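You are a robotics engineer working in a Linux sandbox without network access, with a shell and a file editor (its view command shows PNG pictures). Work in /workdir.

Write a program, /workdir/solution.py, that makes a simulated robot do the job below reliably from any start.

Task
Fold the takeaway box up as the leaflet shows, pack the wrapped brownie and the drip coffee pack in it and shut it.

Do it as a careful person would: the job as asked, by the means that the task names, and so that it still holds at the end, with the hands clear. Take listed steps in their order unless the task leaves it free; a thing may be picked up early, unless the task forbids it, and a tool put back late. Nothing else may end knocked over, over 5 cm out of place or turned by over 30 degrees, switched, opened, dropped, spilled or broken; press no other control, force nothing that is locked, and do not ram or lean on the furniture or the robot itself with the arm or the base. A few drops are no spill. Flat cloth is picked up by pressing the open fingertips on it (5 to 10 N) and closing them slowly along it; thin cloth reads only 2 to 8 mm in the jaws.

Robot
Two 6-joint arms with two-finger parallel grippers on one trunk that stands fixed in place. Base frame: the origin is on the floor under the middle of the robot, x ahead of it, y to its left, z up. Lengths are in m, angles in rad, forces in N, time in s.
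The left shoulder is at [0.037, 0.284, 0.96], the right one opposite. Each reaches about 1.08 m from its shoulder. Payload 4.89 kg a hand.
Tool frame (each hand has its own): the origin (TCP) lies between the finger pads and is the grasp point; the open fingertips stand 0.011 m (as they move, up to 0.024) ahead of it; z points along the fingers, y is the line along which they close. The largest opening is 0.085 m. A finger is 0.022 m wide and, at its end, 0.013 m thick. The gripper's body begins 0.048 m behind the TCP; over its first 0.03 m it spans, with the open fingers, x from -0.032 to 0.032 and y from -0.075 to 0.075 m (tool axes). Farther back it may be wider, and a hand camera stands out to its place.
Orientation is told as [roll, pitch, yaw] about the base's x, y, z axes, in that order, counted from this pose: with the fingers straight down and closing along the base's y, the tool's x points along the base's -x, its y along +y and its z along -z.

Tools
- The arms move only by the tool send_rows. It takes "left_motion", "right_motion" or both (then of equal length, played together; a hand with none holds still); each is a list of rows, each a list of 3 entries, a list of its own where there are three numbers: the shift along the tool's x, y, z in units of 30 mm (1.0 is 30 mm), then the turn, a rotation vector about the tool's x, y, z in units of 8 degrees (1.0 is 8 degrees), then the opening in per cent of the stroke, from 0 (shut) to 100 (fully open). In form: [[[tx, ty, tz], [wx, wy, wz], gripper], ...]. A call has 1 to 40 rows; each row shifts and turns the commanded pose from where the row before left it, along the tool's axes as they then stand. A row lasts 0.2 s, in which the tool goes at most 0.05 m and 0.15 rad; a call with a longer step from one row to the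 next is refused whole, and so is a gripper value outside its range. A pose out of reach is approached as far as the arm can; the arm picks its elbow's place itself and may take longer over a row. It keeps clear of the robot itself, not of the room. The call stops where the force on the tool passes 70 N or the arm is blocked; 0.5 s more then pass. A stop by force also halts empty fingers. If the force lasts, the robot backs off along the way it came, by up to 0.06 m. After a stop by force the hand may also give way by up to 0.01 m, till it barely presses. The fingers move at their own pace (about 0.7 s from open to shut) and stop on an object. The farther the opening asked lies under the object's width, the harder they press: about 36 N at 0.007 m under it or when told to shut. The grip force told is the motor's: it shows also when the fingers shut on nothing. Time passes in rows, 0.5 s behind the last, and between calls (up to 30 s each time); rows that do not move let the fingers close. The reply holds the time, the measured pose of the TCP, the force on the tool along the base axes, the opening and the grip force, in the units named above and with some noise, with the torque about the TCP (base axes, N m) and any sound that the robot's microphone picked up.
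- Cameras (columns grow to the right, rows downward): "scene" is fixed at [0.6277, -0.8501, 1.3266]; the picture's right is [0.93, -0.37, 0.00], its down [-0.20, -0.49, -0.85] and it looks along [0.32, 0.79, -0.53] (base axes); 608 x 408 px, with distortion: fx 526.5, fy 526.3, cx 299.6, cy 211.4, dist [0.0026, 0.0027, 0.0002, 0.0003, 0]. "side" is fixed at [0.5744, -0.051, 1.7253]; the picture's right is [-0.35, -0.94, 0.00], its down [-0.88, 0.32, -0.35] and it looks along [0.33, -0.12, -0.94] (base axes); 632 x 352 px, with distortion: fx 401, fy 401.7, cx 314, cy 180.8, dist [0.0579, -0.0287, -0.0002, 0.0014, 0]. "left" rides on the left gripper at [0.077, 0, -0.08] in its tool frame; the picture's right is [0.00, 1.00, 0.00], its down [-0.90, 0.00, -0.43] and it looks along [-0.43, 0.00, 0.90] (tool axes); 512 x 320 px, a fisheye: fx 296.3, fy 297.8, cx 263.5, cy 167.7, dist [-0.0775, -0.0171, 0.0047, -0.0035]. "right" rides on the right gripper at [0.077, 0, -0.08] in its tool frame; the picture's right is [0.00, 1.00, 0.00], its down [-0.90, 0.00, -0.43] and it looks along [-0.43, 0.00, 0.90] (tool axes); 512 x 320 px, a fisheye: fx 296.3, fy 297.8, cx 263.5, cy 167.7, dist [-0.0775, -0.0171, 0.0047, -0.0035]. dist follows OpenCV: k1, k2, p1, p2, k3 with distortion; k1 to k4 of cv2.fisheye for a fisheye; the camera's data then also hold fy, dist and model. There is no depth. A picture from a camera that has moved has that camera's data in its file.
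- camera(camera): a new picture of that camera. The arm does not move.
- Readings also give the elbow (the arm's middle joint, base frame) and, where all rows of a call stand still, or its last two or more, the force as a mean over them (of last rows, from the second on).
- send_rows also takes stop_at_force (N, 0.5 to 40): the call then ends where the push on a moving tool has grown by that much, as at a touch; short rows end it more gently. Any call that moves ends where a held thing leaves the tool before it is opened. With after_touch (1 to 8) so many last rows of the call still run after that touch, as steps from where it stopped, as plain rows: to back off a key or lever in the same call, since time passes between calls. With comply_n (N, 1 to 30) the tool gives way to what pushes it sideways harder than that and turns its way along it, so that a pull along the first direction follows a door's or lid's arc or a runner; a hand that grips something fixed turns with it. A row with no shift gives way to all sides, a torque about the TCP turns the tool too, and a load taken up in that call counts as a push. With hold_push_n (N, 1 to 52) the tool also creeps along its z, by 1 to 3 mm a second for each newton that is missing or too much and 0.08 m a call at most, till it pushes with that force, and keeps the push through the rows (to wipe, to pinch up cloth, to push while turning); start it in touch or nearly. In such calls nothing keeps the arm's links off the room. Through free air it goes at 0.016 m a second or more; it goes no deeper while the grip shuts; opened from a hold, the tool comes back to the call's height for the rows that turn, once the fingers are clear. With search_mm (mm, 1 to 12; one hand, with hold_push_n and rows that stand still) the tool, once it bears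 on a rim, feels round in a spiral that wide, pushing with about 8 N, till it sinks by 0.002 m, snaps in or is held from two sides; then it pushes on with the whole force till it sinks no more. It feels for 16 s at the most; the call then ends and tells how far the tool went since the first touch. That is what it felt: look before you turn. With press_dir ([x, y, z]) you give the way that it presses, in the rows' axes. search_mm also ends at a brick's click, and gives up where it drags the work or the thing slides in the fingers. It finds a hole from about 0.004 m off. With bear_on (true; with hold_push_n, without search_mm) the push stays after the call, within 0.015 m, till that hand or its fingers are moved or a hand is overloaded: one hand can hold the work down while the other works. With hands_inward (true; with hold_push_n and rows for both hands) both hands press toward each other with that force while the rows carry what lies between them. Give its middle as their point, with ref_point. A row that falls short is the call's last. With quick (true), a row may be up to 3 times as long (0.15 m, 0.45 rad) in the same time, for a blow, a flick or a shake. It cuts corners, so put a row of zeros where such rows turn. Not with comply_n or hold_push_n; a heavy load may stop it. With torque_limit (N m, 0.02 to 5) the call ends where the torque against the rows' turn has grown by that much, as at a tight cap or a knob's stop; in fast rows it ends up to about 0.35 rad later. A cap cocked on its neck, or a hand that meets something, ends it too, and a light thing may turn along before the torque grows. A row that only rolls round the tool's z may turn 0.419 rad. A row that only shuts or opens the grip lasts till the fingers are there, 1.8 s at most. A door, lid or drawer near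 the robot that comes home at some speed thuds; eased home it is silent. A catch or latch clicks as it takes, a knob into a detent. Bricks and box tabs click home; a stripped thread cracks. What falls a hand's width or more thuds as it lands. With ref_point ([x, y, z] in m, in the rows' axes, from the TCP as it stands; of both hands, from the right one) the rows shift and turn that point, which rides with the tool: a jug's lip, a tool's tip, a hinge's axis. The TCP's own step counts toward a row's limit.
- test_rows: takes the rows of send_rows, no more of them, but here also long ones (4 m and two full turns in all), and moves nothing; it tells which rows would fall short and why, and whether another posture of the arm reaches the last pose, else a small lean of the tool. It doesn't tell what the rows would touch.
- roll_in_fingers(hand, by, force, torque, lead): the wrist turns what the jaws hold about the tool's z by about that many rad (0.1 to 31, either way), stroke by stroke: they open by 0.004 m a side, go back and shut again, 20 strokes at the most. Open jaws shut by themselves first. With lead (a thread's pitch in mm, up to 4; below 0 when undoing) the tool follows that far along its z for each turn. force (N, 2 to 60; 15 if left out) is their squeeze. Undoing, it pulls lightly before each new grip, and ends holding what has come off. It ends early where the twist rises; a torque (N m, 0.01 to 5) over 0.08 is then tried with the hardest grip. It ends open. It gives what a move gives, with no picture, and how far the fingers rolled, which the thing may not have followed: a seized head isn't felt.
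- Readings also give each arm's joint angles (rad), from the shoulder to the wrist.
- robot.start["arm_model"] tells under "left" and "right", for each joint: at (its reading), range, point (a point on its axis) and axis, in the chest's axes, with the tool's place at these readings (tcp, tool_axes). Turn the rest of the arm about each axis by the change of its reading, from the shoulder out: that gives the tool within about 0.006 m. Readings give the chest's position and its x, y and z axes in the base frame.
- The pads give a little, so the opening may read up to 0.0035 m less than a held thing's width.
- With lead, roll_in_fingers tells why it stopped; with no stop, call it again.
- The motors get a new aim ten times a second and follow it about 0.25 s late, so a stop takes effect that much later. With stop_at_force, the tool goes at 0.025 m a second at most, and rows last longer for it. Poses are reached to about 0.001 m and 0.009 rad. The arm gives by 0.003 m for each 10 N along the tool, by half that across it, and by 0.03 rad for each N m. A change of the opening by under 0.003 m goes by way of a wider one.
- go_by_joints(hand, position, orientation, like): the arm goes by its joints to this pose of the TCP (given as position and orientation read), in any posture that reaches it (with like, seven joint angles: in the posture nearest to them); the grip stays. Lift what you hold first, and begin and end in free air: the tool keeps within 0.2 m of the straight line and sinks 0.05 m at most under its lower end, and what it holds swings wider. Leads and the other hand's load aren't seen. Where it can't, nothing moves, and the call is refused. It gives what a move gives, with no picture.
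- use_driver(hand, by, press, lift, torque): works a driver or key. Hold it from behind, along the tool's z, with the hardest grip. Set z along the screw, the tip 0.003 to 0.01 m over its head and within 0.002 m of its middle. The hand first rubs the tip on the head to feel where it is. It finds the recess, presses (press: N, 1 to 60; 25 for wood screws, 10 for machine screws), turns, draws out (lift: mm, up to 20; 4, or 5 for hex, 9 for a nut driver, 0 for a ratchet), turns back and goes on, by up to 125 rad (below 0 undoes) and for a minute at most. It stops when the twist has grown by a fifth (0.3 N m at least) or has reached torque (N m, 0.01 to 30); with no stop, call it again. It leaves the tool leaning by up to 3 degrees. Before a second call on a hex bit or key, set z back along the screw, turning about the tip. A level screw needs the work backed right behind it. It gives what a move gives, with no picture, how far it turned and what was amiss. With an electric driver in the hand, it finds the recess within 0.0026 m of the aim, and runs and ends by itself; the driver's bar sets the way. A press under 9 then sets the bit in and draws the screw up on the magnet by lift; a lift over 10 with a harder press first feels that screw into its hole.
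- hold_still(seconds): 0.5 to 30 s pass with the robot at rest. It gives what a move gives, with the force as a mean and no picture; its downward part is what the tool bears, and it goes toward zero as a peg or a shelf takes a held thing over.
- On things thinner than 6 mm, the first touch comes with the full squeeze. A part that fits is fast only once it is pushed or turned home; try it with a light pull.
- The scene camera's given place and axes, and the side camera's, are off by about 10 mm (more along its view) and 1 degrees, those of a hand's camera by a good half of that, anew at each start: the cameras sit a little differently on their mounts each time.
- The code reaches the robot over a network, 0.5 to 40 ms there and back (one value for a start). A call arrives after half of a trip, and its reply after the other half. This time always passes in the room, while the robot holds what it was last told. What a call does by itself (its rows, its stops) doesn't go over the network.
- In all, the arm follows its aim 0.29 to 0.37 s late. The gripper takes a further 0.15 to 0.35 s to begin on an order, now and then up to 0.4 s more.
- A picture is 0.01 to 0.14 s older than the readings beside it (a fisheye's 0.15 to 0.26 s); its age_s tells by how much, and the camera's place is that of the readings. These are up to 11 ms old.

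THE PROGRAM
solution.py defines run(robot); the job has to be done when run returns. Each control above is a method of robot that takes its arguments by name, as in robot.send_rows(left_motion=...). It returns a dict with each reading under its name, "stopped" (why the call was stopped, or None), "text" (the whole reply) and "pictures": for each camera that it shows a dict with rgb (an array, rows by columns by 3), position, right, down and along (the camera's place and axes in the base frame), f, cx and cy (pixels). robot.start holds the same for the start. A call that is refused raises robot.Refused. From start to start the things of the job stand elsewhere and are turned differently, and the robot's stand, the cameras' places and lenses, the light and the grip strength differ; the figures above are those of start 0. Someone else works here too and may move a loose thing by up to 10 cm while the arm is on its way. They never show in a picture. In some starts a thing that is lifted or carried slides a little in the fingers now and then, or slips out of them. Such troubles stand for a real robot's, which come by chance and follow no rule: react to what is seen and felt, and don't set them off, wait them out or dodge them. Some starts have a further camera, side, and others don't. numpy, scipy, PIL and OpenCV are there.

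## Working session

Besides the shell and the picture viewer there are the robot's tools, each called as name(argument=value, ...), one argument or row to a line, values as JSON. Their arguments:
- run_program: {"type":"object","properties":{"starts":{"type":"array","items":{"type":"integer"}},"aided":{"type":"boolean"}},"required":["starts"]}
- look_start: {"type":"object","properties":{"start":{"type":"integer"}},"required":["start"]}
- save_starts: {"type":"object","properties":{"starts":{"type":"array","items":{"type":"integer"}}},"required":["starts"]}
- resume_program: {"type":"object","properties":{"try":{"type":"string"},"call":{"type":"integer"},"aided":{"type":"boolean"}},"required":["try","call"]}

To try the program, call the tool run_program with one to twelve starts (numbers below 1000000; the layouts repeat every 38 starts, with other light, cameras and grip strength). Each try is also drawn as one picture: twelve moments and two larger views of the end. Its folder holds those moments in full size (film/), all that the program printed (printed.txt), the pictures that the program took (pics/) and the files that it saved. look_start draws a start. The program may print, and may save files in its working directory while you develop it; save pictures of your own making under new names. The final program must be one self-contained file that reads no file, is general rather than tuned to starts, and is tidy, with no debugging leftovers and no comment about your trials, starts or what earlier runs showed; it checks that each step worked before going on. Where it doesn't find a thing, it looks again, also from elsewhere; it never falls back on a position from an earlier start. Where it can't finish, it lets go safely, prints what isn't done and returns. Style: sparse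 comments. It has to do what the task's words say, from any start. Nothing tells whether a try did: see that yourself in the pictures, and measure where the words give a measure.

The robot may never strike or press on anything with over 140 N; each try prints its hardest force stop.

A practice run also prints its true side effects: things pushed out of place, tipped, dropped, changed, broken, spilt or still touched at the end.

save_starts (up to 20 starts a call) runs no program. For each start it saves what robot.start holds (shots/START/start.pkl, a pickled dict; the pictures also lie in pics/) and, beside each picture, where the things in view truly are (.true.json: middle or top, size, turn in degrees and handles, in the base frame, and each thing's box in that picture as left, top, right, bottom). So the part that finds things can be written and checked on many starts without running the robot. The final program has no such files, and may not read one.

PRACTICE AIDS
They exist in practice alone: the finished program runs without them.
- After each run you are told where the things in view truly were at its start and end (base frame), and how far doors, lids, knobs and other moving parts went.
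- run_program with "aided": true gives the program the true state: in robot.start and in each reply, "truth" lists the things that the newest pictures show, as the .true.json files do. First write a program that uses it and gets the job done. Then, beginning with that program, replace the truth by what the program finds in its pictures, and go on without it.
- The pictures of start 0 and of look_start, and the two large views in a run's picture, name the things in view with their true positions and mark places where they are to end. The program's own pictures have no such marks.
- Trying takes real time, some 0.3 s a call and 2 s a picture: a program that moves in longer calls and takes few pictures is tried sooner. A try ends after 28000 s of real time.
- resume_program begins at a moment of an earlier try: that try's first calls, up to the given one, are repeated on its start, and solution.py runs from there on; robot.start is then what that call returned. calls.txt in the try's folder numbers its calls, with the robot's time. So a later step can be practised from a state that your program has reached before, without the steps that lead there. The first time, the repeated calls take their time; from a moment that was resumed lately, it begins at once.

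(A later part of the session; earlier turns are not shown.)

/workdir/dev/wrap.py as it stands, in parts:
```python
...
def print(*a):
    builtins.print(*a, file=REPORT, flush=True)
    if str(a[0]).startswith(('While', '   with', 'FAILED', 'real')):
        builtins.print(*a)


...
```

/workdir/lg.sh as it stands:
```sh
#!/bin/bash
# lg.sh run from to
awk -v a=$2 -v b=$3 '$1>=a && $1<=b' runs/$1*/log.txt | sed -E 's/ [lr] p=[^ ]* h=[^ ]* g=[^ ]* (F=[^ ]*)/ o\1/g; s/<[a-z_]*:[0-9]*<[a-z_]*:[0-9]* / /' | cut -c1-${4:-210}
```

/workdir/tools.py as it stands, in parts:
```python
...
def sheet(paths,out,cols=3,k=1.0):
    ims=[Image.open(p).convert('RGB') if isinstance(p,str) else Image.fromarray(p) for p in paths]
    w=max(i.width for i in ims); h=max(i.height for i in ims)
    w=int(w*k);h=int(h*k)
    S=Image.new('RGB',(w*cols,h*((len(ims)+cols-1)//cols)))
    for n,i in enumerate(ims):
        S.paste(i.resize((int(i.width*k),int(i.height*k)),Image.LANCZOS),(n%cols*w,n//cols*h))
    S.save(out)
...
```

run_program(
  starts=[12,8,16,1,0,7],
  aided=true,
)

```text
start 12: the program ran to its end; ended at 837 s after 416 calls; force stops 0; side effects: none; picture: runs/072_start12/film.png
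truly, at the start (base frame, m): takeaway box middle [0.742, -0.038, 0.749], turned -89.0 degrees; wrapped brownie middle [0.787, 0.227, 0.756], turned 133.0 degrees; takeaway box inside top [0.746, -0.038, 0.751], turned -89.0 degrees; drip coffee pack middle [0.957, -0.276, 0.756], turned -115.0 degrees; takeaway box right inner wall middle [0.744, -0.22, 0.749], turned to -0.0 degrees (shut 90.0, open 0.0); takeaway box right front ear middle [0.672, -0.143, 0.749], turned to -0.0 degrees (shut 90.0, open 0.0); takeaway box right wall top middle [0.744, -0.188, 0.749], turned to -0.0 degrees (shut 90.0, open 0.0); takeaway box right outer wall middle [0.743, -0.156, 0.749], turned to 0.0 degrees (shut 90.0, open 0.0); takeaway box left inner wall middle [0.74, 0.143, 0.749], turned to -0.0 degrees (shut 90.0, open 0.0); takeaway box right back ear middle [0.814, -0.141, 0.749], turned to 0.0 degrees (shut 90.0, open 0.0); takeaway box front wall middle [0.669, -0.039, 0.749], turned to 0.0 degrees (shut 90.0, open 0.0); takeaway box left wall top middle [0.74, 0.111, 0.749], turned to -0.0 degrees (shut 90.0, open 0.0); takeaway box left front ear middle [0.669, 0.064, 0.749], turned to -0.0 degrees (shut 90.0, open 0.0); takeaway box left outer wall middle [0.741, 0.079, 0.749], turned to 0.0 degrees (shut 90.0, open 0.0); takeaway box right lid wing middle [0.887, -0.135, 0.749], turned to 0.0 degrees (shut 90.0, open 0.0); takeaway box back wall middle [0.815, -0.038, 0.749], turned to -0.0 degrees (shut 90.0, open 0.0)
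truly, at the end (base frame, m): takeaway box middle [0.702, 0.064, 0.749], turned -96.0 degrees; wrapped brownie middle [0.827, 0.214, 0.756], turned 128.0 degrees; takeaway box inside top [0.706, 0.063, 0.751], turned -96.0 degrees; drip coffee pack middle [0.686, -0.083, 0.756], turned -97.0 degrees; takeaway box left wall top middle [0.711, 0.149, 0.808], turned to 82.1 degrees (shut 90.0, open 0.0); takeaway box left front ear middle [0.686, 0.151, 0.776], turned to 89.4 degrees (shut 90.0, open 0.0); takeaway box left outer wall middle [0.711, 0.152, 0.779], turned to 89.6 degrees (shut 90.0, open 0.0); takeaway box left inner wall middle [0.71, 0.145, 0.78], turned to 97.2 degrees (shut 90.0, open 0.0); takeaway box left lid wing middle [0.773, 0.133, 0.85], turned to 93.0 degrees (shut 90.0, open 0.0); takeaway box front wall middle [0.659, 0.068, 0.778], turned to 91.1 degrees (shut 90.0, open 0.0); takeaway box left back ear middle [0.736, 0.146, 0.777], turned to 89.3 degrees (shut 90.0, open 0.0); takeaway box lid middle [0.779, 0.056, 0.834], turned to -51.4 degrees (shut 90.0, open 0.0); takeaway box back wall middle [0.746, 0.059, 0.779], turned to 90.1 degrees (shut 90.0, open 0.0); takeaway box tuck flap middle [0.81, 0.053, 0.886], turned to 55.7 degrees (shut 90.0, open 0.0); takeaway box right wall top middle [0.694, -0.021, 0.808], turned to 83.3 degrees (shut 90.0, open 0.0); takeaway box right front ear middle [0.67, -0.019, 0.776], turned to 89.5 degrees (shut 90.0, open 0.0)
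truly, parts that move: takeaway box right inner wall turns from 90 (shut) to 0 (open) degrees: -0 at the start, -0 to 108.3 on the way, 95.9 at the end; takeaway box right front ear turns from 90 (shut) to 0 (open) degrees: -0 at the start, -67.9 to 157.5 on the way, 89.5 at the end; takeaway box right wall top turns from 90 (shut) to 0 (open) degrees: -0 at the start, -0 to 98.8 on the way, 83.3 at the end; takeaway box right outer wall turns from 90 (shut) to 0 (open) degrees: 0 at the start, -0.1 to 90.5 on the way, 89.6 at the end; takeaway box left inner wall turns from 90 (shut) to 0 (open) degrees: -0 at the start, -0.4 to 109 on the way, 97.2 at the end; takeaway box right back ear turns from 90 (shut) to 0 (open) degrees: 0 at the start, -77.5 to 151.2 on the way, 89.3 at the end; takeaway box front wall turns from 90 (shut) to 0 (open) degrees: 0 at the start, -0.1 to 158.9 on the way, 91.1 at the end; takeaway box left wall top turns from 90 (shut) to 0 (open) degrees: -0 at the start, -0.2 to 99 on the way, 82.1 at the end
While trying to pack the coffee: the pack slipped out of the fingers
   withdraw at call 355 ['<lambda>:1441', 'pack:1236', 'arrive:415', 'go:412', 'move:399']
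While trying to pack the coffee: the box was not recognised
   withdraw at call 394 ['<lambda>:1441', 'pack:1246', 'look:1574', 'look:787']
While trying to pack the coffee: the box was not recognised
   withdraw at call 403 ['look:1574', 'look:787']
While trying to pack the coffee: the box was not recognised
   withdraw at call 412 ['look:1574', 'look:787']
FAILED at call 415 Failed('gave up') []
real 1576 sim 837.2

start 8: the program ran to its end; ended at 208 s after 104 calls; force stops 0; side effects: none; picture: runs/072_start8/film.png
truly, at the start (base frame, m): takeaway box middle [0.832, 0.004, 0.749], turned 139.0 degrees; wrapped brownie middle [0.89, 0.211, 0.756], turned -96.0 degrees; takeaway box inside top [0.83, 0.001, 0.751], turned 139.0 degrees; drip coffee pack middle [0.869, -0.306, 0.756], turned -152.0 degrees; takeaway box right inner wall middle [0.695, 0.122, 0.749], turned to -0.0 degrees (shut 90.0, open 0.0); takeaway box right wall top middle [0.718, 0.102, 0.749], turned to -0.0 degrees (shut 90.0, open 0.0); takeaway box right outer wall middle [0.743, 0.081, 0.749], turned to 0.0 degrees (shut 90.0, open 0.0); takeaway box tuck flap middle [0.694, -0.157, 0.749], turned to -0.0 degrees (shut 90.0, open 0.0); takeaway box right front ear middle [0.8, 0.126, 0.749], turned to -0.0 degrees (shut 90.0, open 0.0); takeaway box right back ear middle [0.707, 0.018, 0.749], turned to 0.0 degrees (shut 90.0, open 0.0); takeaway box left lid wing middle [0.812, -0.169, 0.749], turned to 0.0 degrees (shut 90.0, open 0.0); takeaway box lid middle [0.738, -0.106, 0.749], turned to -0.0 degrees (shut 90.0, open 0.0); takeaway box right lid wing middle [0.664, -0.041, 0.749], turned to 0.0 degrees (shut 90.0, open 0.0); takeaway box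 left back ear middle [0.864, -0.118, 0.749], turned to 0.0 degrees (shut 90.0, open 0.0); takeaway box back wall middle [0.784, -0.052, 0.749], turned to -0.0 degrees (shut 90.0, open 0.0); takeaway box front wall middle [0.879, 0.059, 0.749], turned to 0.0 degrees (shut 90.0, open 0.0)
truly, at the end (base frame, m): takeaway box middle [0.802, -0.009, 0.75], turned 162.0 degrees; wrapped brownie middle [0.89, 0.211, 0.756], turned -96.0 degrees; takeaway box inside top [0.801, -0.012, 0.751], turned 162.0 degrees; drip coffee pack middle [0.933, -0.291, 0.756], turned -141.0 degrees; takeaway box right front ear middle [0.726, 0.092, 0.75], turned to 0.0 degrees (shut 90.0, open 0.0); takeaway box tuck flap middle [0.735, -0.21, 0.751], turned to 0.1 degrees (shut 90.0, open 0.0); takeaway box right inner wall middle [0.63, 0.048, 0.75], turned to -0.7 degrees (shut 90.0, open 0.0); takeaway box right wall top middle [0.66, 0.038, 0.75], turned to -0.6 degrees (shut 90.0, open 0.0); takeaway box right outer wall middle [0.69, 0.028, 0.75], turned to 0.5 degrees (shut 90.0, open 0.0); takeaway box right lid wing middle [0.664, -0.114, 0.75], turned to 0.0 degrees (shut 90.0, open 0.0); takeaway box lid middle [0.757, -0.146, 0.75], turned to 0.8 degrees (shut 90.0, open 0.0); takeaway box front wall middle [0.825, 0.06, 0.75], turned to 0.1 degrees (shut 90.0, open 0.0); takeaway box left lid wing middle [0.85, -0.176, 0.75], turned to 0.5 degrees (shut 90.0, open 0.0); takeaway box right back ear middle [0.681, -0.044, 0.75], turned to 0.0 degrees (shut 90.0, open 0.0); takeaway box back wall middle [0.779, -0.078, 0.749], turned to 0.4 degrees (shut 90.0, open 0.0); box board middle [0.832, -0.032, 0.744], turned -90.0 degrees
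truly, parts that move: takeaway box right inner wall turns from 90 (shut) to 0 (open) degrees: -0 at the start, -0.7 to 0.2 on the way, -0.7 at the end; takeaway box right wall top turns from 90 (shut) to 0 (open) degrees: -0 at the start, -0.6 to -0 on the way, -0.6 at the end; takeaway box right outer wall turns from 90 (shut) to 0 (open) degrees: 0 at the start, 0 to 0.5 on the way, 0.5 at the end; takeaway box tuck flap turns from 90 (shut) to 0 (open) degrees: -0 at the start, -0 to 0.1 on the way, 0.1 at the end; takeaway box right front ear turns from 90 (shut) to 0 (open) degrees: -0 at the start, -0 to -0 on the way, 0 at the end; takeaway box right back ear turns from 90 (shut) to 0 (open) degrees: 0 at the start, 0 to 0 on the way, 0 at the end; takeaway box left lid wing turns from 90 (shut) to 0 (open) degrees: 0 at the start, 0 to 0.5 on the way, 0.5 at the end; takeaway box lid turns from 90 (shut) to 0 (open) degrees: -0 at the start, -0 to 0.8 on the way, 0.8 at the end
While trying to lift the lid: the end of the side was missed
   withdraw at call 36 ['prepare:1377', 'station:1370', 'g:1612', 'carry:1349', 'take_tab:1324', 'pinch:847']
While trying to lift the lid: the end of the side was missed
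   withdraw at call 56 ['prepare:1377', 'station:1370', 'g:1612', 'carry:1349', 'take_tab:1324', 'pinch:847']
While trying to lift the lid: the box was not recognised
   withdraw at call 89 ['prepare:1377', 'station:1370', 'g:1612', 'carry:1359', 'look:1574', 'look:787']
While trying to lift the lid: the box was not recognised
   withdraw at call 100 ['look:1574', 'look:787']
FAILED at call 103 Failed('gave up') []
real 353 sim 208.1

start 16: the program ran to its end; ended at 743 s after 441 calls; force stops 0; side effects: none; picture: runs/072_start16/film.png
truly, at the start (base frame, m): takeaway box middle [0.8, 0.01, 0.749], turned -90.0 degrees; wrapped brownie middle [1.013, 0.208, 0.756], turned -128.0 degrees; takeaway box inside top [0.804, 0.01, 0.751], turned -90.0 degrees; drip coffee pack middle [0.921, -0.247, 0.756], turned 37.0 degrees; takeaway box left inner wall middle [0.8, 0.191, 0.749], turned to -0.0 degrees (shut 90.0, open 0.0); takeaway box left wall top middle [0.8, 0.16, 0.749], turned to -0.0 degrees (shut 90.0, open 0.0); takeaway box left front ear middle [0.729, 0.114, 0.749], turned to -0.0 degrees (shut 90.0, open 0.0); takeaway box left outer wall middle [0.8, 0.128, 0.749], turned to 0.0 degrees (shut 90.0, open 0.0); takeaway box left back ear middle [0.871, 0.114, 0.749], turned to 0.0 degrees (shut 90.0, open 0.0); takeaway box right front ear middle [0.729, -0.094, 0.749], turned to -0.0 degrees (shut 90.0, open 0.0); takeaway box front wall middle [0.727, 0.01, 0.749], turned to 0.0 degrees (shut 90.0, open 0.0); takeaway box left lid wing middle [0.944, 0.108, 0.749], turned to 0.0 degrees (shut 90.0, open 0.0); takeaway box right inner wall middle [0.8, -0.171, 0.749], turned to -0.0 degrees (shut 90.0, open 0.0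); takeaway box right wall top middle [0.8, -0.14, 0.749], turned to -0.0 degrees (shut 90.0, open 0.0); takeaway box right outer wall middle [0.8, -0.108, 0.749], turned to 0.0 degrees (shut 90.0, open 0.0); takeaway box back wall middle [0.873, 0.01, 0.749], turned to -0.0 degrees (shut 90.0, open 0.0)
truly, at the end (base frame, m): takeaway box middle [0.755, 0.009, 0.749], turned -102.0 degrees; wrapped brownie middle [1.014, 0.209, 0.756], turned -128.0 degrees; takeaway box inside top [0.758, 0.008, 0.751], turned -102.0 degrees; drip coffee pack middle [0.922, -0.246, 0.756], turned 37.0 degrees; takeaway box right lid wing middle [0.805, -0.102, 0.84], turned to 1.0 degrees (shut 90.0, open 0.0); takeaway box right wall top middle [0.736, -0.075, 0.808], turned to 85.1 degrees (shut 90.0, open 0.0); takeaway box left inner wall middle [0.793, 0.184, 0.762], turned to 13.1 degrees (shut 90.0, open 0.0); takeaway box left front ear middle [0.747, 0.108, 0.777], turned to 56.3 degrees (shut 90.0, open 0.0); takeaway box right outer wall middle [0.736, -0.078, 0.779], turned to 89.5 degrees (shut 90.0, open 0.0); takeaway box right front ear middle [0.711, -0.069, 0.777], turned to 89.3 degrees (shut 90.0, open 0.0); takeaway box right inner wall middle [0.737, -0.071, 0.78], turned to 94.1 degrees (shut 90.0, open 0.0); takeaway box left wall top middle [0.786, 0.155, 0.75], turned to 9.8 degrees (shut 90.0, open 0.0); takeaway box right back ear middle [0.762, -0.08, 0.778], turned to 89.3 degrees (shut 90.0, open 0.0); takeaway box left outer wall middle [0.78, 0.124, 0.749], turned to 0.0 degrees (shut 90.0, open 0.0); takeaway box left back ear middle [0.799, 0.088, 0.778], turned to 84.7 degrees (shut 90.0, open 0.0); takeaway box left lid wing middle [0.847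, 0.089, 0.839], turned to -0.0 degrees (shut 90.0, open 0.0)
truly, parts that move: takeaway box left inner wall turns from 90 (shut) to 0 (open) degrees: -0 at the start, -0.3 to 33.1 on the way, 13.1 at the end; takeaway box left wall top turns from 90 (shut) to 0 (open) degrees: -0 at the start, -0.1 to 23.4 on the way, 9.8 at the end; takeaway box left front ear turns from 90 (shut) to 0 (open) degrees: -0 at the start, -70.3 to 96.7 on the way, 56.3 at the end; takeaway box left outer wall turns from 90 (shut) to 0 (open) degrees: 0 at the start, -0.2 to 7.9 on the way, 0 at the end; takeaway box left back ear turns from 90 (shut) to 0 (open) degrees: 0 at the start, -52.9 to 144.4 on the way, 84.7 at the end; takeaway box right front ear turns from 90 (shut) to 0 (open) degrees: -0 at the start, -66.1 to 152.2 on the way, 89.3 at the end; takeaway box front wall turns from 90 (shut) to 0 (open) degrees: 0 at the start, 0 to 158.5 on the way, 89.1 at the end; takeaway box left lid wing turns from 90 (shut) to 0 (open) degrees: 0 at the start, 0 to 0 on the way, -0 at the end
While trying to raise the left side: a fold does not stand as it should
   withdraw at call 242 ['confirm:793']
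While trying to raise the left side: a fold does not stand as it should
   withdraw at call 317 ['confirm:793']
While trying to raise the left side: a fold does not stand as it should
   withdraw at call 368 ['confirm:793']
While trying to raise the left side: a fold does not stand as it should
   withdraw at call 433 ['confirm:793']
FAILED at call 440 Failed('gave up') []
real 1433 sim 743.2

start 1: the program ran to its end; ended at 424 s after 232 calls; force stops 0; side effects: none; picture: runs/072_start1/film.png
truly, at the start (base frame, m): takeaway box middle [0.629, -0.205, 0.749], turned -45.0 degrees; wrapped brownie middle [0.475, 0.031, 0.756], turned 77.0 degrees; takeaway box inside top [0.632, -0.202, 0.751], turned -45.0 degrees; drip coffee pack middle [0.917, -0.178, 0.756], turned -150.0 degrees; takeaway box right front ear middle [0.652, -0.329, 0.749], turned to -0.0 degrees (shut 90.0, open 0.0); takeaway box left inner wall middle [0.501, -0.077, 0.749], turned to -0.0 degrees (shut 90.0, open 0.0); takeaway box front wall middle [0.578, -0.257, 0.749], turned to 0.0 degrees (shut 90.0, open 0.0); takeaway box right outer wall middle [0.712, -0.288, 0.749], turned to 0.0 degrees (shut 90.0, open 0.0); takeaway box right wall top middle [0.735, -0.311, 0.749], turned to -0.0 degrees (shut 90.0, open 0.0); takeaway box right inner wall middle [0.757, -0.333, 0.749], turned to -0.0 degrees (shut 90.0, open 0.0); takeaway box left wall top middle [0.523, -0.099, 0.749], turned to -0.0 degrees (shut 90.0, open 0.0); takeaway box left outer wall middle [0.546, -0.122, 0.749], turned to 0.0 degrees (shut 90.0, open 0.0); takeaway box right back ear middle [0.753, -0.228, 0.749], turned to 0.0 degrees (shut 90.0, open 0.0); takeaway box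 left back ear middle [0.606, -0.081, 0.749], turned to 0.0 degrees (shut 90.0, open 0.0); takeaway box left front ear middle [0.505, -0.182, 0.749], turned to -0.0 degrees (shut 90.0, open 0.0); takeaway box back wall middle [0.681, -0.153, 0.749], turned to -0.0 degrees (shut 90.0, open 0.0)
truly, at the end (base frame, m): takeaway box middle [0.609, -0.196, 0.749], turned -93.0 degrees; wrapped brownie middle [0.403, -0.015, 0.756], turned 80.0 degrees; takeaway box inside top [0.613, -0.196, 0.751], turned -93.0 degrees; drip coffee pack middle [0.963, -0.24, 0.756], turned -144.0 degrees; takeaway box right lid wing middle [0.691, -0.298, 0.831], turned to 1.1 degrees (shut 90.0, open 0.0); takeaway box right back ear middle [0.664, -0.298, 0.774], turned to -44.1 degrees (shut 90.0, open 0.0); takeaway box right inner wall middle [0.598, -0.377, 0.75], turned to -0.4 degrees (shut 90.0, open 0.0); takeaway box right wall top middle [0.6, -0.345, 0.75], turned to -0.2 degrees (shut 90.0, open 0.0); takeaway box tuck flap middle [0.752, -0.204, 0.871], turned to 0.6 degrees (shut 90.0, open 0.0); takeaway box left front ear middle [0.561, -0.093, 0.778], turned to -41.7 degrees (shut 90.0, open 0.0); takeaway box right outer wall middle [0.602, -0.313, 0.75], turned to 0.3 degrees (shut 90.0, open 0.0); takeaway box lid middle [0.697, -0.201, 0.831], turned to -44.4 degrees (shut 90.0, open 0.0); takeaway box right front ear middle [0.55, -0.292, 0.778], turned to -38.4 degrees (shut 90.0, open 0.0); takeaway box front wall middle [0.567, -0.193, 0.778], turned to 94.8 degrees (shut 90.0, open 0.0); takeaway box back wall middle [0.658, -0.199, 0.778], turned to 80.1 degrees (shut 90.0, open 0.0); takeaway box left outer wall middle [0.616, -0.078, 0.749], turned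 to -0.0 degrees (shut 90.0, open 0.0)
truly, parts that move: takeaway box right front ear turns from 90 (shut) to 0 (open) degrees: -0 at the start, -68.4 to 0.1 on the way, -38.4 at the end; takeaway box left inner wall turns from 90 (shut) to 0 (open) degrees: -0 at the start, -0 to -0 on the way, -0 at the end; takeaway box front wall turns from 90 (shut) to 0 (open) degrees: 0 at the start, 0 to 159.6 on the way, 94.8 at the end; takeaway box right outer wall turns from 90 (shut) to 0 (open) degrees: 0 at the start, 0 to 0.6 on the way, 0.3 at the end; takeaway box right wall top turns from 90 (shut) to 0 (open) degrees: -0 at the start, -0.3 to -0 on the way, -0.2 at the end; takeaway box right inner wall turns from 90 (shut) to 0 (open) degrees: -0 at the start, -0.4 to 0.1 on the way, -0.4 at the end; takeaway box left wall top turns from 90 (shut) to 0 (open) degrees: -0 at the start, -0 to 0.6 on the way, 0.6 at the end; takeaway box left outer wall turns from 90 (shut) to 0 (open) degrees: 0 at the start, 0 to 0.3 on the way, -0 at the end
While trying to raise the front wall: a fold does not stand as it should
   withdraw at call 124 ['confirm:793']
While trying to fold the left ears: the board was not felt
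   withdraw at call 175 ['prepare:1377', 'station:1370', 'g:1612', 'carry:1349', 'take_tab:1321']
While trying to fold the left ears: the board was not felt
   withdraw at call 192 ['prepare:1377', 'station:1370', 'g:1612', 'carry:1349', 'take_tab:1321']
While trying to fold the left ears: the board was not felt
   withdraw at call 209 ['prepare:1377', 'station:1370', 'g:1612', 'carry:1349', 'take_tab:1321']
While trying to fold the left ears: the board was not felt
   withdraw at call 226 ['prepare:1377', 'station:1370', 'g:1612', 'carry:1349', 'take_tab:1321']
FAILED at call 231 Failed('gave up') []
real 760 sim 423.5

start 0: the program ran to its end; ended at 914 s after 454 calls; force stops 0; side effects: none; picture: runs/072_start0/film.png
truly, at the start (base frame, m): takeaway box middle [0.798, -0.142, 0.749], turned -90.0 degrees; wrapped brownie middle [0.897, 0.13, 0.756], turned -33.0 degrees; takeaway box inside top [0.802, -0.142, 0.751], turned -90.0 degrees; drip coffee pack middle [0.986, -0.415, 0.756], turned 157.0 degrees; takeaway box right front ear middle [0.727, -0.246, 0.749], turned to -0.0 degrees (shut 90.0, open 0.0); takeaway box front wall middle [0.726, -0.142, 0.749], turned to 0.0 degrees (shut 90.0, open 0.0); takeaway box right inner wall middle [0.799, -0.323, 0.749], turned to -0.0 degrees (shut 90.0, open 0.0); takeaway box right wall top middle [0.799, -0.292, 0.749], turned to -0.0 degrees (shut 90.0, open 0.0); takeaway box right outer wall middle [0.799, -0.259, 0.749], turned to 0.0 degrees (shut 90.0, open 0.0); takeaway box left inner wall middle [0.798, 0.04, 0.749], turned to -0.0 degrees (shut 90.0, open 0.0); takeaway box right back ear middle [0.87, -0.245, 0.749], turned to 0.0 degrees (shut 90.0, open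 0.0); takeaway box left wall top middle [0.798, 0.008, 0.749], turned to -0.0 degrees (shut 90.0, open 0.0); takeaway box left front ear middle [0.727, -0.038, 0.749], turned to -0.0 degrees (shut 90.0, open 0.0); takeaway box left outer wall middle [0.798, -0.024, 0.749], turned to 0.0 degrees (shut 90.0, open 0.0); takeaway box back wall middle [0.872, -0.142, 0.749], turned to -0.0 degrees (shut 90.0, open 0.0)
truly, at the end (base frame, m): takeaway box middle [0.743, -0.124, 0.749], turned -98.0 degrees; wrapped brownie middle [0.744, -0.12, 0.775], turned -98.0 degrees; takeaway box inside top [0.747, -0.124, 0.751], turned -98.0 degrees; drip coffee pack middle [0.742, -0.121, 0.759], turned -98.0 degrees; takeaway box right wall top middle [0.731, -0.208, 0.808], turned to 83.3 degrees (shut 90.0, open 0.0); takeaway box right lid wing middle [0.734, -0.199, 0.785], turned to 93.5 degrees (shut 90.0, open 0.0); takeaway box right outer wall middle [0.73, -0.211, 0.779], turned to 89.5 degrees (shut 90.0, open 0.0); takeaway box right front ear middle [0.706, -0.204, 0.777], turned to 89.3 degrees (shut 90.0, open 0.0); takeaway box right inner wall middle [0.731, -0.204, 0.78], turned to 96.0 degrees (shut 90.0, open 0.0); takeaway box right back ear middle [0.755, -0.212, 0.776], turned to 89.4 degrees (shut 90.0, open 0.0); takeaway box lid middle [0.743, -0.124, 0.806], turned to 91.0 degrees (shut 90.0, open 0.0); takeaway box tuck flap middle [0.702, -0.118, 0.779], turned to 88.6 degrees (shut 90.0, open 0.0); takeaway box front wall middle [0.699, -0.117, 0.778], turned to 89.1 degrees (shut 90.0, open 0.0); takeaway box back wall middle [0.786, -0.13, 0.779], turned to 91.3 degrees (shut 90.0, open 0.0); takeaway box left wall top middle [0.755, -0.039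, 0.808], turned to 83.2 degrees (shut 90.0, open 0.0); takeaway box left front ear middle [0.73, -0.036, 0.777], turned to 89.5 degrees (shut 90.0, open 0.0)
truly, parts that move: takeaway box right front ear turns from 90 (shut) to 0 (open) degrees: -0 at the start, -69.1 to 154.7 on the way, 89.3 at the end; takeaway box front wall turns from 90 (shut) to 0 (open) degrees: 0 at the start, -0.1 to 158.9 on the way, 89.1 at the end; takeaway box right inner wall turns from 90 (shut) to 0 (open) degrees: -0 at the start, -0 to 108.7 on the way, 96 at the end; takeaway box right wall top turns from 90 (shut) to 0 (open) degrees: -0 at the start, -0 to 98 on the way, 83.3 at the end; takeaway box right outer wall turns from 90 (shut) to 0 (open) degrees: 0 at the start, 0 to 90.5 on the way, 89.5 at the end; takeaway box left inner wall turns from 90 (shut) to 0 (open) degrees: -0 at the start, -0.6 to 106 on the way, 96.1 at the end; takeaway box right back ear turns from 90 (shut) to 0 (open) degrees: 0 at the start, -76.8 to 151.3 on the way, 89.4 at the end; takeaway box left wall top turns from 90 (shut) to 0 (open) degrees: -0 at the start, -0.3 to 98.9 on the way, 83.2 at the end
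While trying to fold the flap: a fold does not stand as it should
   withdraw at call 281 ['confirm:793']
real 1760 sim 914.1

start 7: the program ran to its end; ended at 923 s after 444 calls; force stops 0; side effects: none; picture: runs/072_start7/film.png
truly, at the start (base frame, m): takeaway box middle [0.757, -0.005, 0.749], turned -70.0 degrees; wrapped brownie middle [0.834, 0.246, 0.756], turned -16.0 degrees; takeaway box inside top [0.761, -0.004, 0.751], turned -70.0 degrees; drip coffee pack middle [0.865, -0.306, 0.756], turned -132.0 degrees; takeaway box left inner wall middle [0.695, 0.166, 0.749], turned to -0.0 degrees (shut 90.0, open 0.0); takeaway box left wall top middle [0.706, 0.136, 0.749], turned to -0.0 degrees (shut 90.0, open 0.0); takeaway box left outer wall middle [0.717, 0.105, 0.749], turned to 0.0 degrees (shut 90.0, open 0.0); takeaway box left front ear middle [0.655, 0.068, 0.749], turned to -0.0 degrees (shut 90.0, open 0.0); takeaway box left back ear middle [0.789, 0.117, 0.749], turned to 0.0 degrees (shut 90.0, open 0.0); takeaway box left lid wing middle [0.859, 0.136, 0.749], turned to 0.0 degrees (shut 90.0, open 0.0); takeaway box front wall middle [0.689, -0.03, 0.749], turned to 0.0 degrees (shut 90.0, open 0.0); takeaway box back wall middle [0.826, 0.02, 0.749], turned to -0.0 degrees (shut 90.0, open 0.0)
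truly, at the end (base frame, m): takeaway box middle [0.678, 0.034, 0.749], turned -92.0 degrees; wrapped brownie middle [0.678, 0.039, 0.775], turned -91.0 degrees; takeaway box inside top [0.682, 0.034, 0.751], turned -92.0 degrees; drip coffee pack middle [0.678, 0.036, 0.759], turned -93.0 degrees; takeaway box right wall top middle [0.674, -0.051, 0.808], turned to 83.6 degrees (shut 90.0, open 0.0); takeaway box right lid wing middle [0.677, -0.041, 0.785], turned to 95.2 degrees (shut 90.0, open 0.0); takeaway box right outer wall middle [0.674, -0.054, 0.779], turned to 89.5 degrees (shut 90.0, open 0.0); takeaway box right front ear middle [0.649, -0.05, 0.777], turned to 89.3 degrees (shut 90.0, open 0.0); takeaway box right inner wall middle [0.674, -0.047, 0.78], turned to 95.7 degrees (shut 90.0, open 0.0); takeaway box right back ear middle [0.699, -0.052, 0.777], turned to 89.3 degrees (shut 90.0, open 0.0); takeaway box lid middle [0.679, 0.034, 0.805], turned to 92.3 degrees (shut 90.0, open 0.0); takeaway box front wall middle [0.634, 0.036, 0.778], turned to 89.7 degrees (shut 90.0, open 0.0); takeaway box tuck flap middle [0.637, 0.036, 0.777], turned to 87.2 degrees (shut 90.0, open 0.0); takeaway box back wall middle [0.721, 0.032, 0.779], turned to 90.8 degrees (shut 90.0, open 0.0); takeaway box left wall top middle [0.682, 0.119, 0.808], turned to 82.4 degrees (shut 90.0, open 0.0); takeaway box left front ear middle [0.656, 0.12, 0.777], turned to 89.3 degrees (shut 90.0, open 0.0)
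truly, parts that move: takeaway box left inner wall turns from 90 (shut) to 0 (open) degrees: -0 at the start, -0.5 to 104 on the way, 96.8 at the end; takeaway box left wall top turns from 90 (shut) to 0 (open) degrees: -0 at the start, -0.3 to 98.7 on the way, 82.4 at the end; takeaway box left outer wall turns from 90 (shut) to 0 (open) degrees: 0 at the start, -0.5 to 90.5 on the way, 89.6 at the end; takeaway box left front ear turns from 90 (shut) to 0 (open) degrees: -0 at the start, -71.6 to 152.9 on the way, 89.3 at the end; takeaway box left back ear turns from 90 (shut) to 0 (open) degrees: 0 at the start, -77.4 to 153.1 on the way, 89.3 at the end; takeaway box left lid wing turns from 90 (shut) to 0 (open) degrees: 0 at the start, -0.1 to 158.7 on the way, 94.8 at the end; takeaway box front wall turns from 90 (shut) to 0 (open) degrees: 0 at the start, -0.1 to 158.9 on the way, 89.7 at the end; takeaway box back wall turns from 90 (shut) to 0 (open) degrees: -0 at the start, -0.3 to 160.7 on the way, 90.8 at the end
While trying to lift the lid: the end of the side was missed
   withdraw at call 24 ['prepare:1377', 'station:1370', 'g:1612', 'carry:1349', 'take_tab:1324', 'pinch:847']
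real 1604 sim 923.3
```

```bash
cd /workdir; grep -v "^table" runs/072_start12/report.txt | tail -32 | cut -c1-250; ./lg.sh 072_start12 346 395 170
```

```text
#244 t=496 look 0.82 at 688,-75,-2 err [-0.3, 1.0, 0.2, -1.1] cof[-3, 0, -1] bro[1, -1, 0] front=91/91 back=93/91 lid=-43/-43 eFL=90/90 eBL=89/90 eFR=90/89 eBR=89/89 oR=89/90 tR=85/82 iR=95/98
#263 t=535 look 0.82 at 688,-76,-2 err [-0.5, 0.0, 0.2, -0.9] cof[-3, 0, -1] bro[0, -1, 0] front=91/91 back=93/91 lid=-43/-43 eFL=90/? eBL=89/? oL=49/? tL=2/1 iL=19/18 eFR=90/89 eBR=89/89 oR=89/90 tR=85/82 iR=95/98
== 10 lock the left side (call 263)
#284 t=577 look 0.82 at 688,-74,-1 err [-0.6, 1.0, 0.2, -0.4] cof[-3, 0, -1] bro[0, -1, 0] front=91/91 back=93/91 lid=-43/-43 eFL=90/? eBL=89/? oL=89/? tL=85/80 iL=95/99 eFR=90/89 eBR=89/89 oR=89/90 tR=85/82 iR=95/98
== 11 fold the flap (call 284)
#294 t=605 look 0.81 at 688,-74,-1 err [-0.6, 0.9, 0.2, -0.4] cof[-3, 0, -1] bro[1, -1, 0] front=91/91 back=93/91 lid=-42/-50 flap=45/? eFL=90/? eBL=89/? oL=89/? tL=85/80 iL=95/99 eFR=90/89 eBR=89/89 oR=89/90 tR=85/83 iR=95/98
== 12 fold the left wing (call 294)
#310 t=653 look 0.88 at 689,-75,-2 err [-0.3, 0.2, 0.2, -0.6] cof[-3, 0, -1] bro[1, -1, 0] front=91/91 back=93/90 lid=-54/-52 flap=45/? eFL=90/? eBL=89/? oL=89/? tL=85/80 iL=95/99 wL=94/94 eFR=90/89 eBR=89/89 oR=89/90 tR=85/83 iR=95/97
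== 13 fold the right wing (call 310)
#315 t=660 look 0.87 at 688,-75,-2 err [-1.5, 0.1, 0.2, -1.1] cof[-3, 0, -1] bro[1, -1, 0] front=91/? back=93/? lid=-54/? flap=45/? eFL=90/89 eBL=89/89 oL=89/90 tL=85/80 iL=95/99 wL=94/94 eFR=90/89 eBR=89/89 oR=89/90 tR=85/83 iR=95/96
#322 t=672 look 0.82 at 687,-74,-3 err [-1.1, 0.3, 0.2, -0.5] cof[-3, 0, -1] bro[1, -1, 0] front=91/91 back=93/90 lid=-54/-52 flap=45/? eFL=90/89 eBL=89/89 oL=89/90 tL=85/81 iL=95/99 wL=94/93 eFR=90/? eBR=89/? oR=89/? tR=85/83 iR=95/?
#338 t=720 look 0.89 at 688,-74,-2 err [-1.2, 0.1, 0.2, -0.4] cof[-3, 0, -1] bro[0, -1, 0] front=91/91 back=93/90 lid=-54/-53 flap=45/? eFL=90/89 eBL=89/89 oL=89/90 tL=85/82 iL=95/98 wL=94/93 eFR=90/? eBR=89/? oR=89/? tR=85/83 iR=95/? wR=94/96
== 14 set the tray ready (call 338)
#344 t=730 look 0.91 at 689,-73,-2 err [-0.5, 0.9, 0.2, -0.2] cof[-3, 0, -1] bro[0, -1, 0] front=91/91 back=93/90 lid=-54/-53 flap=45/56 eFL=90/89 eBL=89/89 oL=89/90 tL=85/82 iL=95/97 wL=94/93 eFR=90/89 eBR=89/? oR=89/? tR=85/83 iR=95/? wR=94/?
== 15 pack the coffee (call 345)
#347 spot coffee by seek: True [-1, -1, 0]
#351 spot coffee by pick: True [0, 0, 0]
While trying to pack the coffee: the pack slipped out of the fingers
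   withdraw at call 355 ['<lambda>:1441', 'pack:1236', 'arrive:415', 'go:412', 'move:399']
#362 t=756 look 0.92 at 688,-73,-3 err [-1.3, 0.8, 0.2, -0.7] bro[0, -1, 0] front=91/91 back=93/90 lid=-54/-53 flap=45/56 eFL=90/89 eBL=89/? oL=89/? tL=85/82 iL=95/? wL=94/? eFR=90/89 eBR=89/89 oR=89/90 tR=85/83 iR=95/96 wR=94/96
#367 spot coffee by seek: False 
#369 spot coffee by seek: False 
#372 spot coffee by seek: True [-1, -1, 0]
#376 spot coffee by pick: True [-1, 0, 0]
While trying to pack the coffee: the box was not recognised
   withdraw at call 394 ['<lambda>:1441', 'pack:1246', 'look:1574', 'look:787']
While trying to pack the coffee: the box was not recognised
   withdraw at call 403 ['look:1574', 'look:787']
While trying to pack the coffee: the box was not recognised
   withdraw at call 412 ['look:1574', 'look:787']
FAILED at call 415 Failed('gave up') []
real 1576 sim 837.2
346 t=735 seek:816 oF=[0,1,0] r* p=[191,-193,200] h=187.6 g=84.7/0 F=[1,0,0] wR=96,flap=56,tL=82,eFL=89,lid=-53,oL=90,iL=97,tR=83,eBR=89,wL=93,eBL=89,oR=90  
348 t=736 park:723 l* p=[-101,266,180] h=168.8 g=84.9/0 F=[0,0,1] oF=[0,0,0] wR=96,flap=56,tL=82,eFL=89,lid=-53,oL=90,iL=97,tR=83,eBR=89,wL=93,eBL=89,oR=90  
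349 t=739 pick:1195 oF=[0,0,0] r* p=[261,-228,66] h=48.3 g=75.7/0 F=[0,0,0] tL=82,eFL=89,wR=96,oL=90,iL=97,wL=93,eBL=89,eBR=89,flap=56,lid=-53,tR=83,oR=90  
350 t=740 pick:1195 oF=[1,-1,0] r* p=[261,-227,66] h=48.5 g=75.7/0 F=[0,0,1] tL=82,eFL=89,wR=96,oL=90,iL=97,wL=93,eBL=89,eBR=89,flap=56,lid=-53,tR=83,oR=90  
352 t=742 pick:1201 oF=[0,0,0] r* p=[264,-226,49] h=31.4 g=75.7/0 F=[-1,-1,0] tL=82,eFL=89,oL=90,wR=96,iL=97,wL=93,eBL=89,eBR=89,flap=56,lid=-53,oR=90,tR=83  
353 t=743 pick:1202 oF=[1,1,0] r* p=[261,-224,25] h=7.2 g=75.7/0 F=[-2,0,0] tL=82,eFL=89,oL=90,wR=96,iL=97,wL=93,eBL=89,eBR=89,flap=56,oR=90,lid=-53  
354 t=746 grip:419 oF=[0,-1,0] r* p=[261,-224,25] h=1.1 g=47.6/16 F=[0,1,0] tL=82,eFL=89,oL=90,wR=96,iL=97,wL=93,eBL=89,eBR=89,flap=56,oR=90,lid=-53  
355 t=748 pack:1236 oF=[-1,0,0] r* p=[202,-209,79] h=53.3 g=43.3/0 F=[0,1,0] wR=96,eBR=89,flap=56,tR=83,oR=90,tL=82,lid=-53,iR=96,eFL=89,oL=90,iL=97,eFR=89 stopped in row
357 t=749 park:723 l* p=[-101,266,180] h=168.8 g=84.9/0 F=[1,1,0] oF=[0,0,0] wR=96,eBR=89,flap=56,tR=83,tL=82,oR=90,lid=-53,iR=96,eFL=89,oL=90,iL=97,eFR=89  
358 t=750 let_go:454 oF=[0,0,0] r* p=[190,-225,154] h=128.0 g=43.3/0 F=[0,0,-1] wR=96,flap=56,tL=82,eBR=89,eFL=89,tR=83,oL=90,iL=97,lid=-53,oR=90,wL=93,iR=96  
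359 t=751 withdraw:839 oF=[0,-1,0] r* p=[188,-285,176] h=149.8 g=43.3/0 F=[0,-1,0] tL=82,eFL=89,oL=90,wR=96,iL=97,wL=93,eBL=89,eBR=89,tR=83,flap=56,oR=90,iR=96  
360 t=754 park:723 oF=[0,0,-1] r* p=[-79,-273,181] h=169.5 g=84.8/0 F=[0,0,0] tR=83,tL=82,eFR=89,eFL=89,oR=90,oL=90,iR=96,wR=96,iL=97,eBR=89,wL=93,eBL=89  
361 t=756 look:776 oF=[0,0,0] r* p=[-27,-149,190] h=154.7 g=84.8/0 F=[-1,0,-1] tR=83,wR=96,oR=90,eFR=89,iR=96,eBR=89,flap=56,lid=-53,front=91,back=90,tL=82,eFL=89  
363 t=760 packed:1214 oF=[0,1,0] r* p=[-1,-15,165] h=142.1 g=29.6/0 F=[0,-1,0] wR=96,lid=-53,flap=56,tR=83,wL=93,front=91,back=90,tL=82,iR=96,oR=90,eFR=89,eBR=89  
365 t=763 park:723 oF=[1,-1,0] r* p=[-77,-275,181] h=169.6 g=84.8/0 F=[1,-1,0] tR=83,tL=82,eFR=89,eFL=89,oR=90,oL=90,iR=96,iL=97,wR=96,eBR=89,wL=93,eBL=89  
366 t=765 seek:816 l* p=[87,242,201] h=189.0 g=84.9/0 F=[0,0,0] oF=[-1,1,0] wL=93,tL=82,tR=83,eBL=89,oL=90,eFR=89,iL=97,oR=90,flap=56,iR=96,wR=96,eFL=89  
368 t=768 seek:816 l* p=[-55,298,199] h=187.2 g=84.9/0 F=[0,0,0] oF=[-1,0,0] tR=83,eFR=89,oR=90,iR=96,wR=96,tL=82,eBR=89,wL=93,oL=90,eFL=89,iL=97,eBL=89  
370 t=769 park:723 l* p=[-103,263,179] h=168.3 g=84.9/0 F=[0,-1,1] oF=[0,0,0] tR=83,tL=82,eFL=89,eFR=89,oR=90,oL=90,iR=96,iL=97,wR=96,wL=93,eBR=89,eBL=89  
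371 t=771 seek:816 oF=[0,0,0] r* p=[87,-240,199] h=186.8 g=84.8/0 F=[1,0,0] wR=96,tR=83,eBR=89,tL=82,oR=90,iR=96,eFL=89,flap=56,oL=90,eFR=89,iL=97,wL=93  
373 t=773 park:723 l* p=[-103,264,179] h=168.3 g=84.9/0 F=[0,0,0] oF=[0,-1,-1] wR=96,tR=83,eBR=89,tL=82,oR=90,iR=96,eFL=89,flap=56,oL=90,eFR=89,iL=97,wL=93  
374 t=776 pick:1195 oF=[0,0,0] r* p=[244,-223,64] h=46.0 g=74.7/0 F=[1,0,0] wR=96,tL=82,eFL=89,oL=90,iL=97,eBR=89,wL=93,eBL=89,flap=56,tR=83,oR=90,lid=-53  
375 t=777 pick:1195 oF=[-1,0,1] r* p=[243,-224,66] h=48.1 g=74.7/0 F=[0,1,0] wR=96,tL=82,eFL=89,oL=90,iL=97,eBR=89,wL=93,eBL=89,flap=56,tR=83,oR=90,lid=-53  
377 t=778 pick:1201 oF=[0,0,0] r* p=[242,-223,50] h=32.3 g=74.7/0 F=[-1,0,0] wR=96,tL=82,eFL=89,oL=90,eBR=89,iL=97,wL=93,eBL=89,flap=56,oR=90,tR=83,lid=-53  
378 t=780 pick:1202 oF=[0,1,-1] r* p=[242,-224,28] h=9.7 g=74.7/0 F=[-1,0,0] tL=82,wR=96,eFL=89,oL=90,eBR=89,iL=97,wL=93,eBL=89,oR=90,tR=83,iR=96,flap=56  
379 t=782 grip:419 oF=[-1,-1,0] r* p=[242,-224,27] h=3.6 g=47.5/16 F=[0,0,0] tL=82,wR=96,eFL=89,oL=90,eBR=89,iL=97,wL=93,eBL=89,oR=90,tR=83,iR=96,flap=56  
380 t=789 pack:1236 oF=[0,0,0] r* p=[0,-15,106] h=84.4 g=47.5/15 F=[0,0,0] tR=83,oR=90,wR=95,iR=96,eBR=89,eFR=90,lid=-51,tL=82,front=91,back=90,eFL=89  
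381 t=790 pack:1236 oF=[0,-1,-1] r* p=[0,-15,106] h=84.6 g=47.5/15 F=[0,0,0] tR=83,oR=90,wR=95,iR=96,eBR=89,eFR=90,lid=-51,tL=82,front=91,back=90,eFL=89  
382 t=792 pack:1237 oF=[0,1,0] r* p=[0,-15,86] h=64.7 g=47.5/14 F=[-1,0,-1] tR=83,oR=90,iR=96,eFR=90,eBR=89,wR=95,front=91,back=90,lid=-51,tL=82,eFL=89 stopped in row 8 (
383 t=794 grip:419 oF=[0,0,0] r* p=[0,-15,86] h=65.9 g=51.8/0 F=[0,-1,1] tR=83,oR=90,iR=96,eFR=90,eBR=89,wR=95,front=91,back=90,lid=-51,tL=82,eFL=89  
384 t=795 pack:1242 oF=[0,1,0] r* p=[0,-15,92] h=72.0 g=52.0/0 F=[1,0,0] tR=83,oR=90,iR=96,eFR=90,eBR=89,wR=95,front=91,back=90,lid=-51,tL=82,eFL=89  
385 t=798 grip:419 oF=[0,-1,-1] r* p=[0,-15,92] h=69.0 g=29.6/0 F=[0,0,0] tR=83,oR=90,iR=96,eFR=90,eBR=89,wR=95,front=91,back=90,lid=-51,tL=82,eFL=89  
386 t=799 packed:1214 oF=[-1,0,0] r* p=[0,-13,166] h=142.9 g=30.1/0 F=[1,0,0] wR=95,tR=83,oR=90,iR=96,eBR=89,eFR=90,tL=82,eFL=89,lid=-51,flap=56,oL=90,iL=97  
388 t=803 park:723 oF=[0,1,1] r* p=[-77,-274,180] h=169.4 g=85.2/0 F=[0,0,0] tL=82,eFL=89,oL=90,iL=97,wL=93,front=91,eBL=89,lid=-51,back=90,flap=56,tR=83,eFR=90  
389 t=805 look:776 oF=[0,0,-1] r* p=[-29,-150,192] h=156.8 g=85.2/0 F=[-1,-1,0] tL=82,eFL=89,oL=90,iL=97,wL=93,front=91,eBL=89,tR=83,wR=95,lid=-51,back=90,oR=90  
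391 t=807 look:776 oF=[0,1,0] r* p=[-74,-177,268] h=235.1 g=85.2/0 F=[0,-1,0] tL=82,eFL=89,oL=90,iL=97,wL=93,front=91,eBL=89,lid=-51,back=90,flap=56,tR=83,eFR=90  
393 t=810 look:776 oF=[0,-1,0] r* p=[29,-202,229] h=186.3 g=85.2/0 F=[0,0,0] tL=82,eFL=89,oL=90,iL=97,wL=93,front=91,eBL=89,lid=-51,back=90,flap=56,tR=83,eFR=90  
```

```bash
cd /workdir; ls runs/072_start12/pics | grep png | tail -14; grep -n "" runs/072_start12/log.txt | grep -E ":355 |:380 " | cut -c1-600; python3 - <<'E'
import tools,glob
fs=sorted(glob.glob('runs/072_start12/pics/*.png'))
import re
sel=fs[-22:-8]
print(sel)
tools.sheet(sel[:12],'v/a.png',4,0.75)
E
```

```text
435_right.png
438_right.png
440_right.png
442_right.png
443_scene.png
447_right.png
449_right.png
451_right.png
452_scene.png
456_right.png
458_right.png
460_right.png
461_scene.png
464_scene.png
315:355 t=748 pack:1236<do_step:1459<attempt:1467 l p=[-100,266,179] h=168.2 g=84.9/0 F=[-1,0,0] r* p=[202,-209,79] h=53.3 g=43.3/0 F=[0,1,0] wR=96,eBR=89,flap=56,tR=83,oR=90,tL=82,lid=-53,iR=96,eFL=89,oL=90,iL=97,eFR=89 stopped in row 9 (right hand): the held thing left the tool; the commanded pose is now the measured one 
333:380 t=789 pack:1236<do_step:1459<attempt:1467 l p=[-103,265,180] h=169.2 g=84.9/0 F=[0,0,0] r* p=[0,-15,106] h=84.4 g=47.5/15 F=[0,0,0] tR=83,oR=90,wR=95,iR=96,eBR=89,eFR=90,lid=-51,tL=82,front=91,back=90,eFL=89  
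['runs/072_start12/pics/398_right.png', 'runs/072_start12/pics/403_scene.png', 'runs/072_start12/pics/409_right.png', 'runs/072_start12/pics/411_right.png', 'runs/072_start12/pics/414_left.png', 'runs/072_start12/pics/416_left.png', 'runs/072_start12/pics/419_right.png', 'runs/072_start12/pics/423_right.png', 'runs/072_start12/pics/435_right.png', 'runs/072_start12/pics/438_right.png', 'runs/072_start12/pics/440_right.png', 'runs/072_start12/pics/442_right.png', 'runs/072_start12/pics/443_scene.png', 'runs/072_start12/pics/447_right.png']
```

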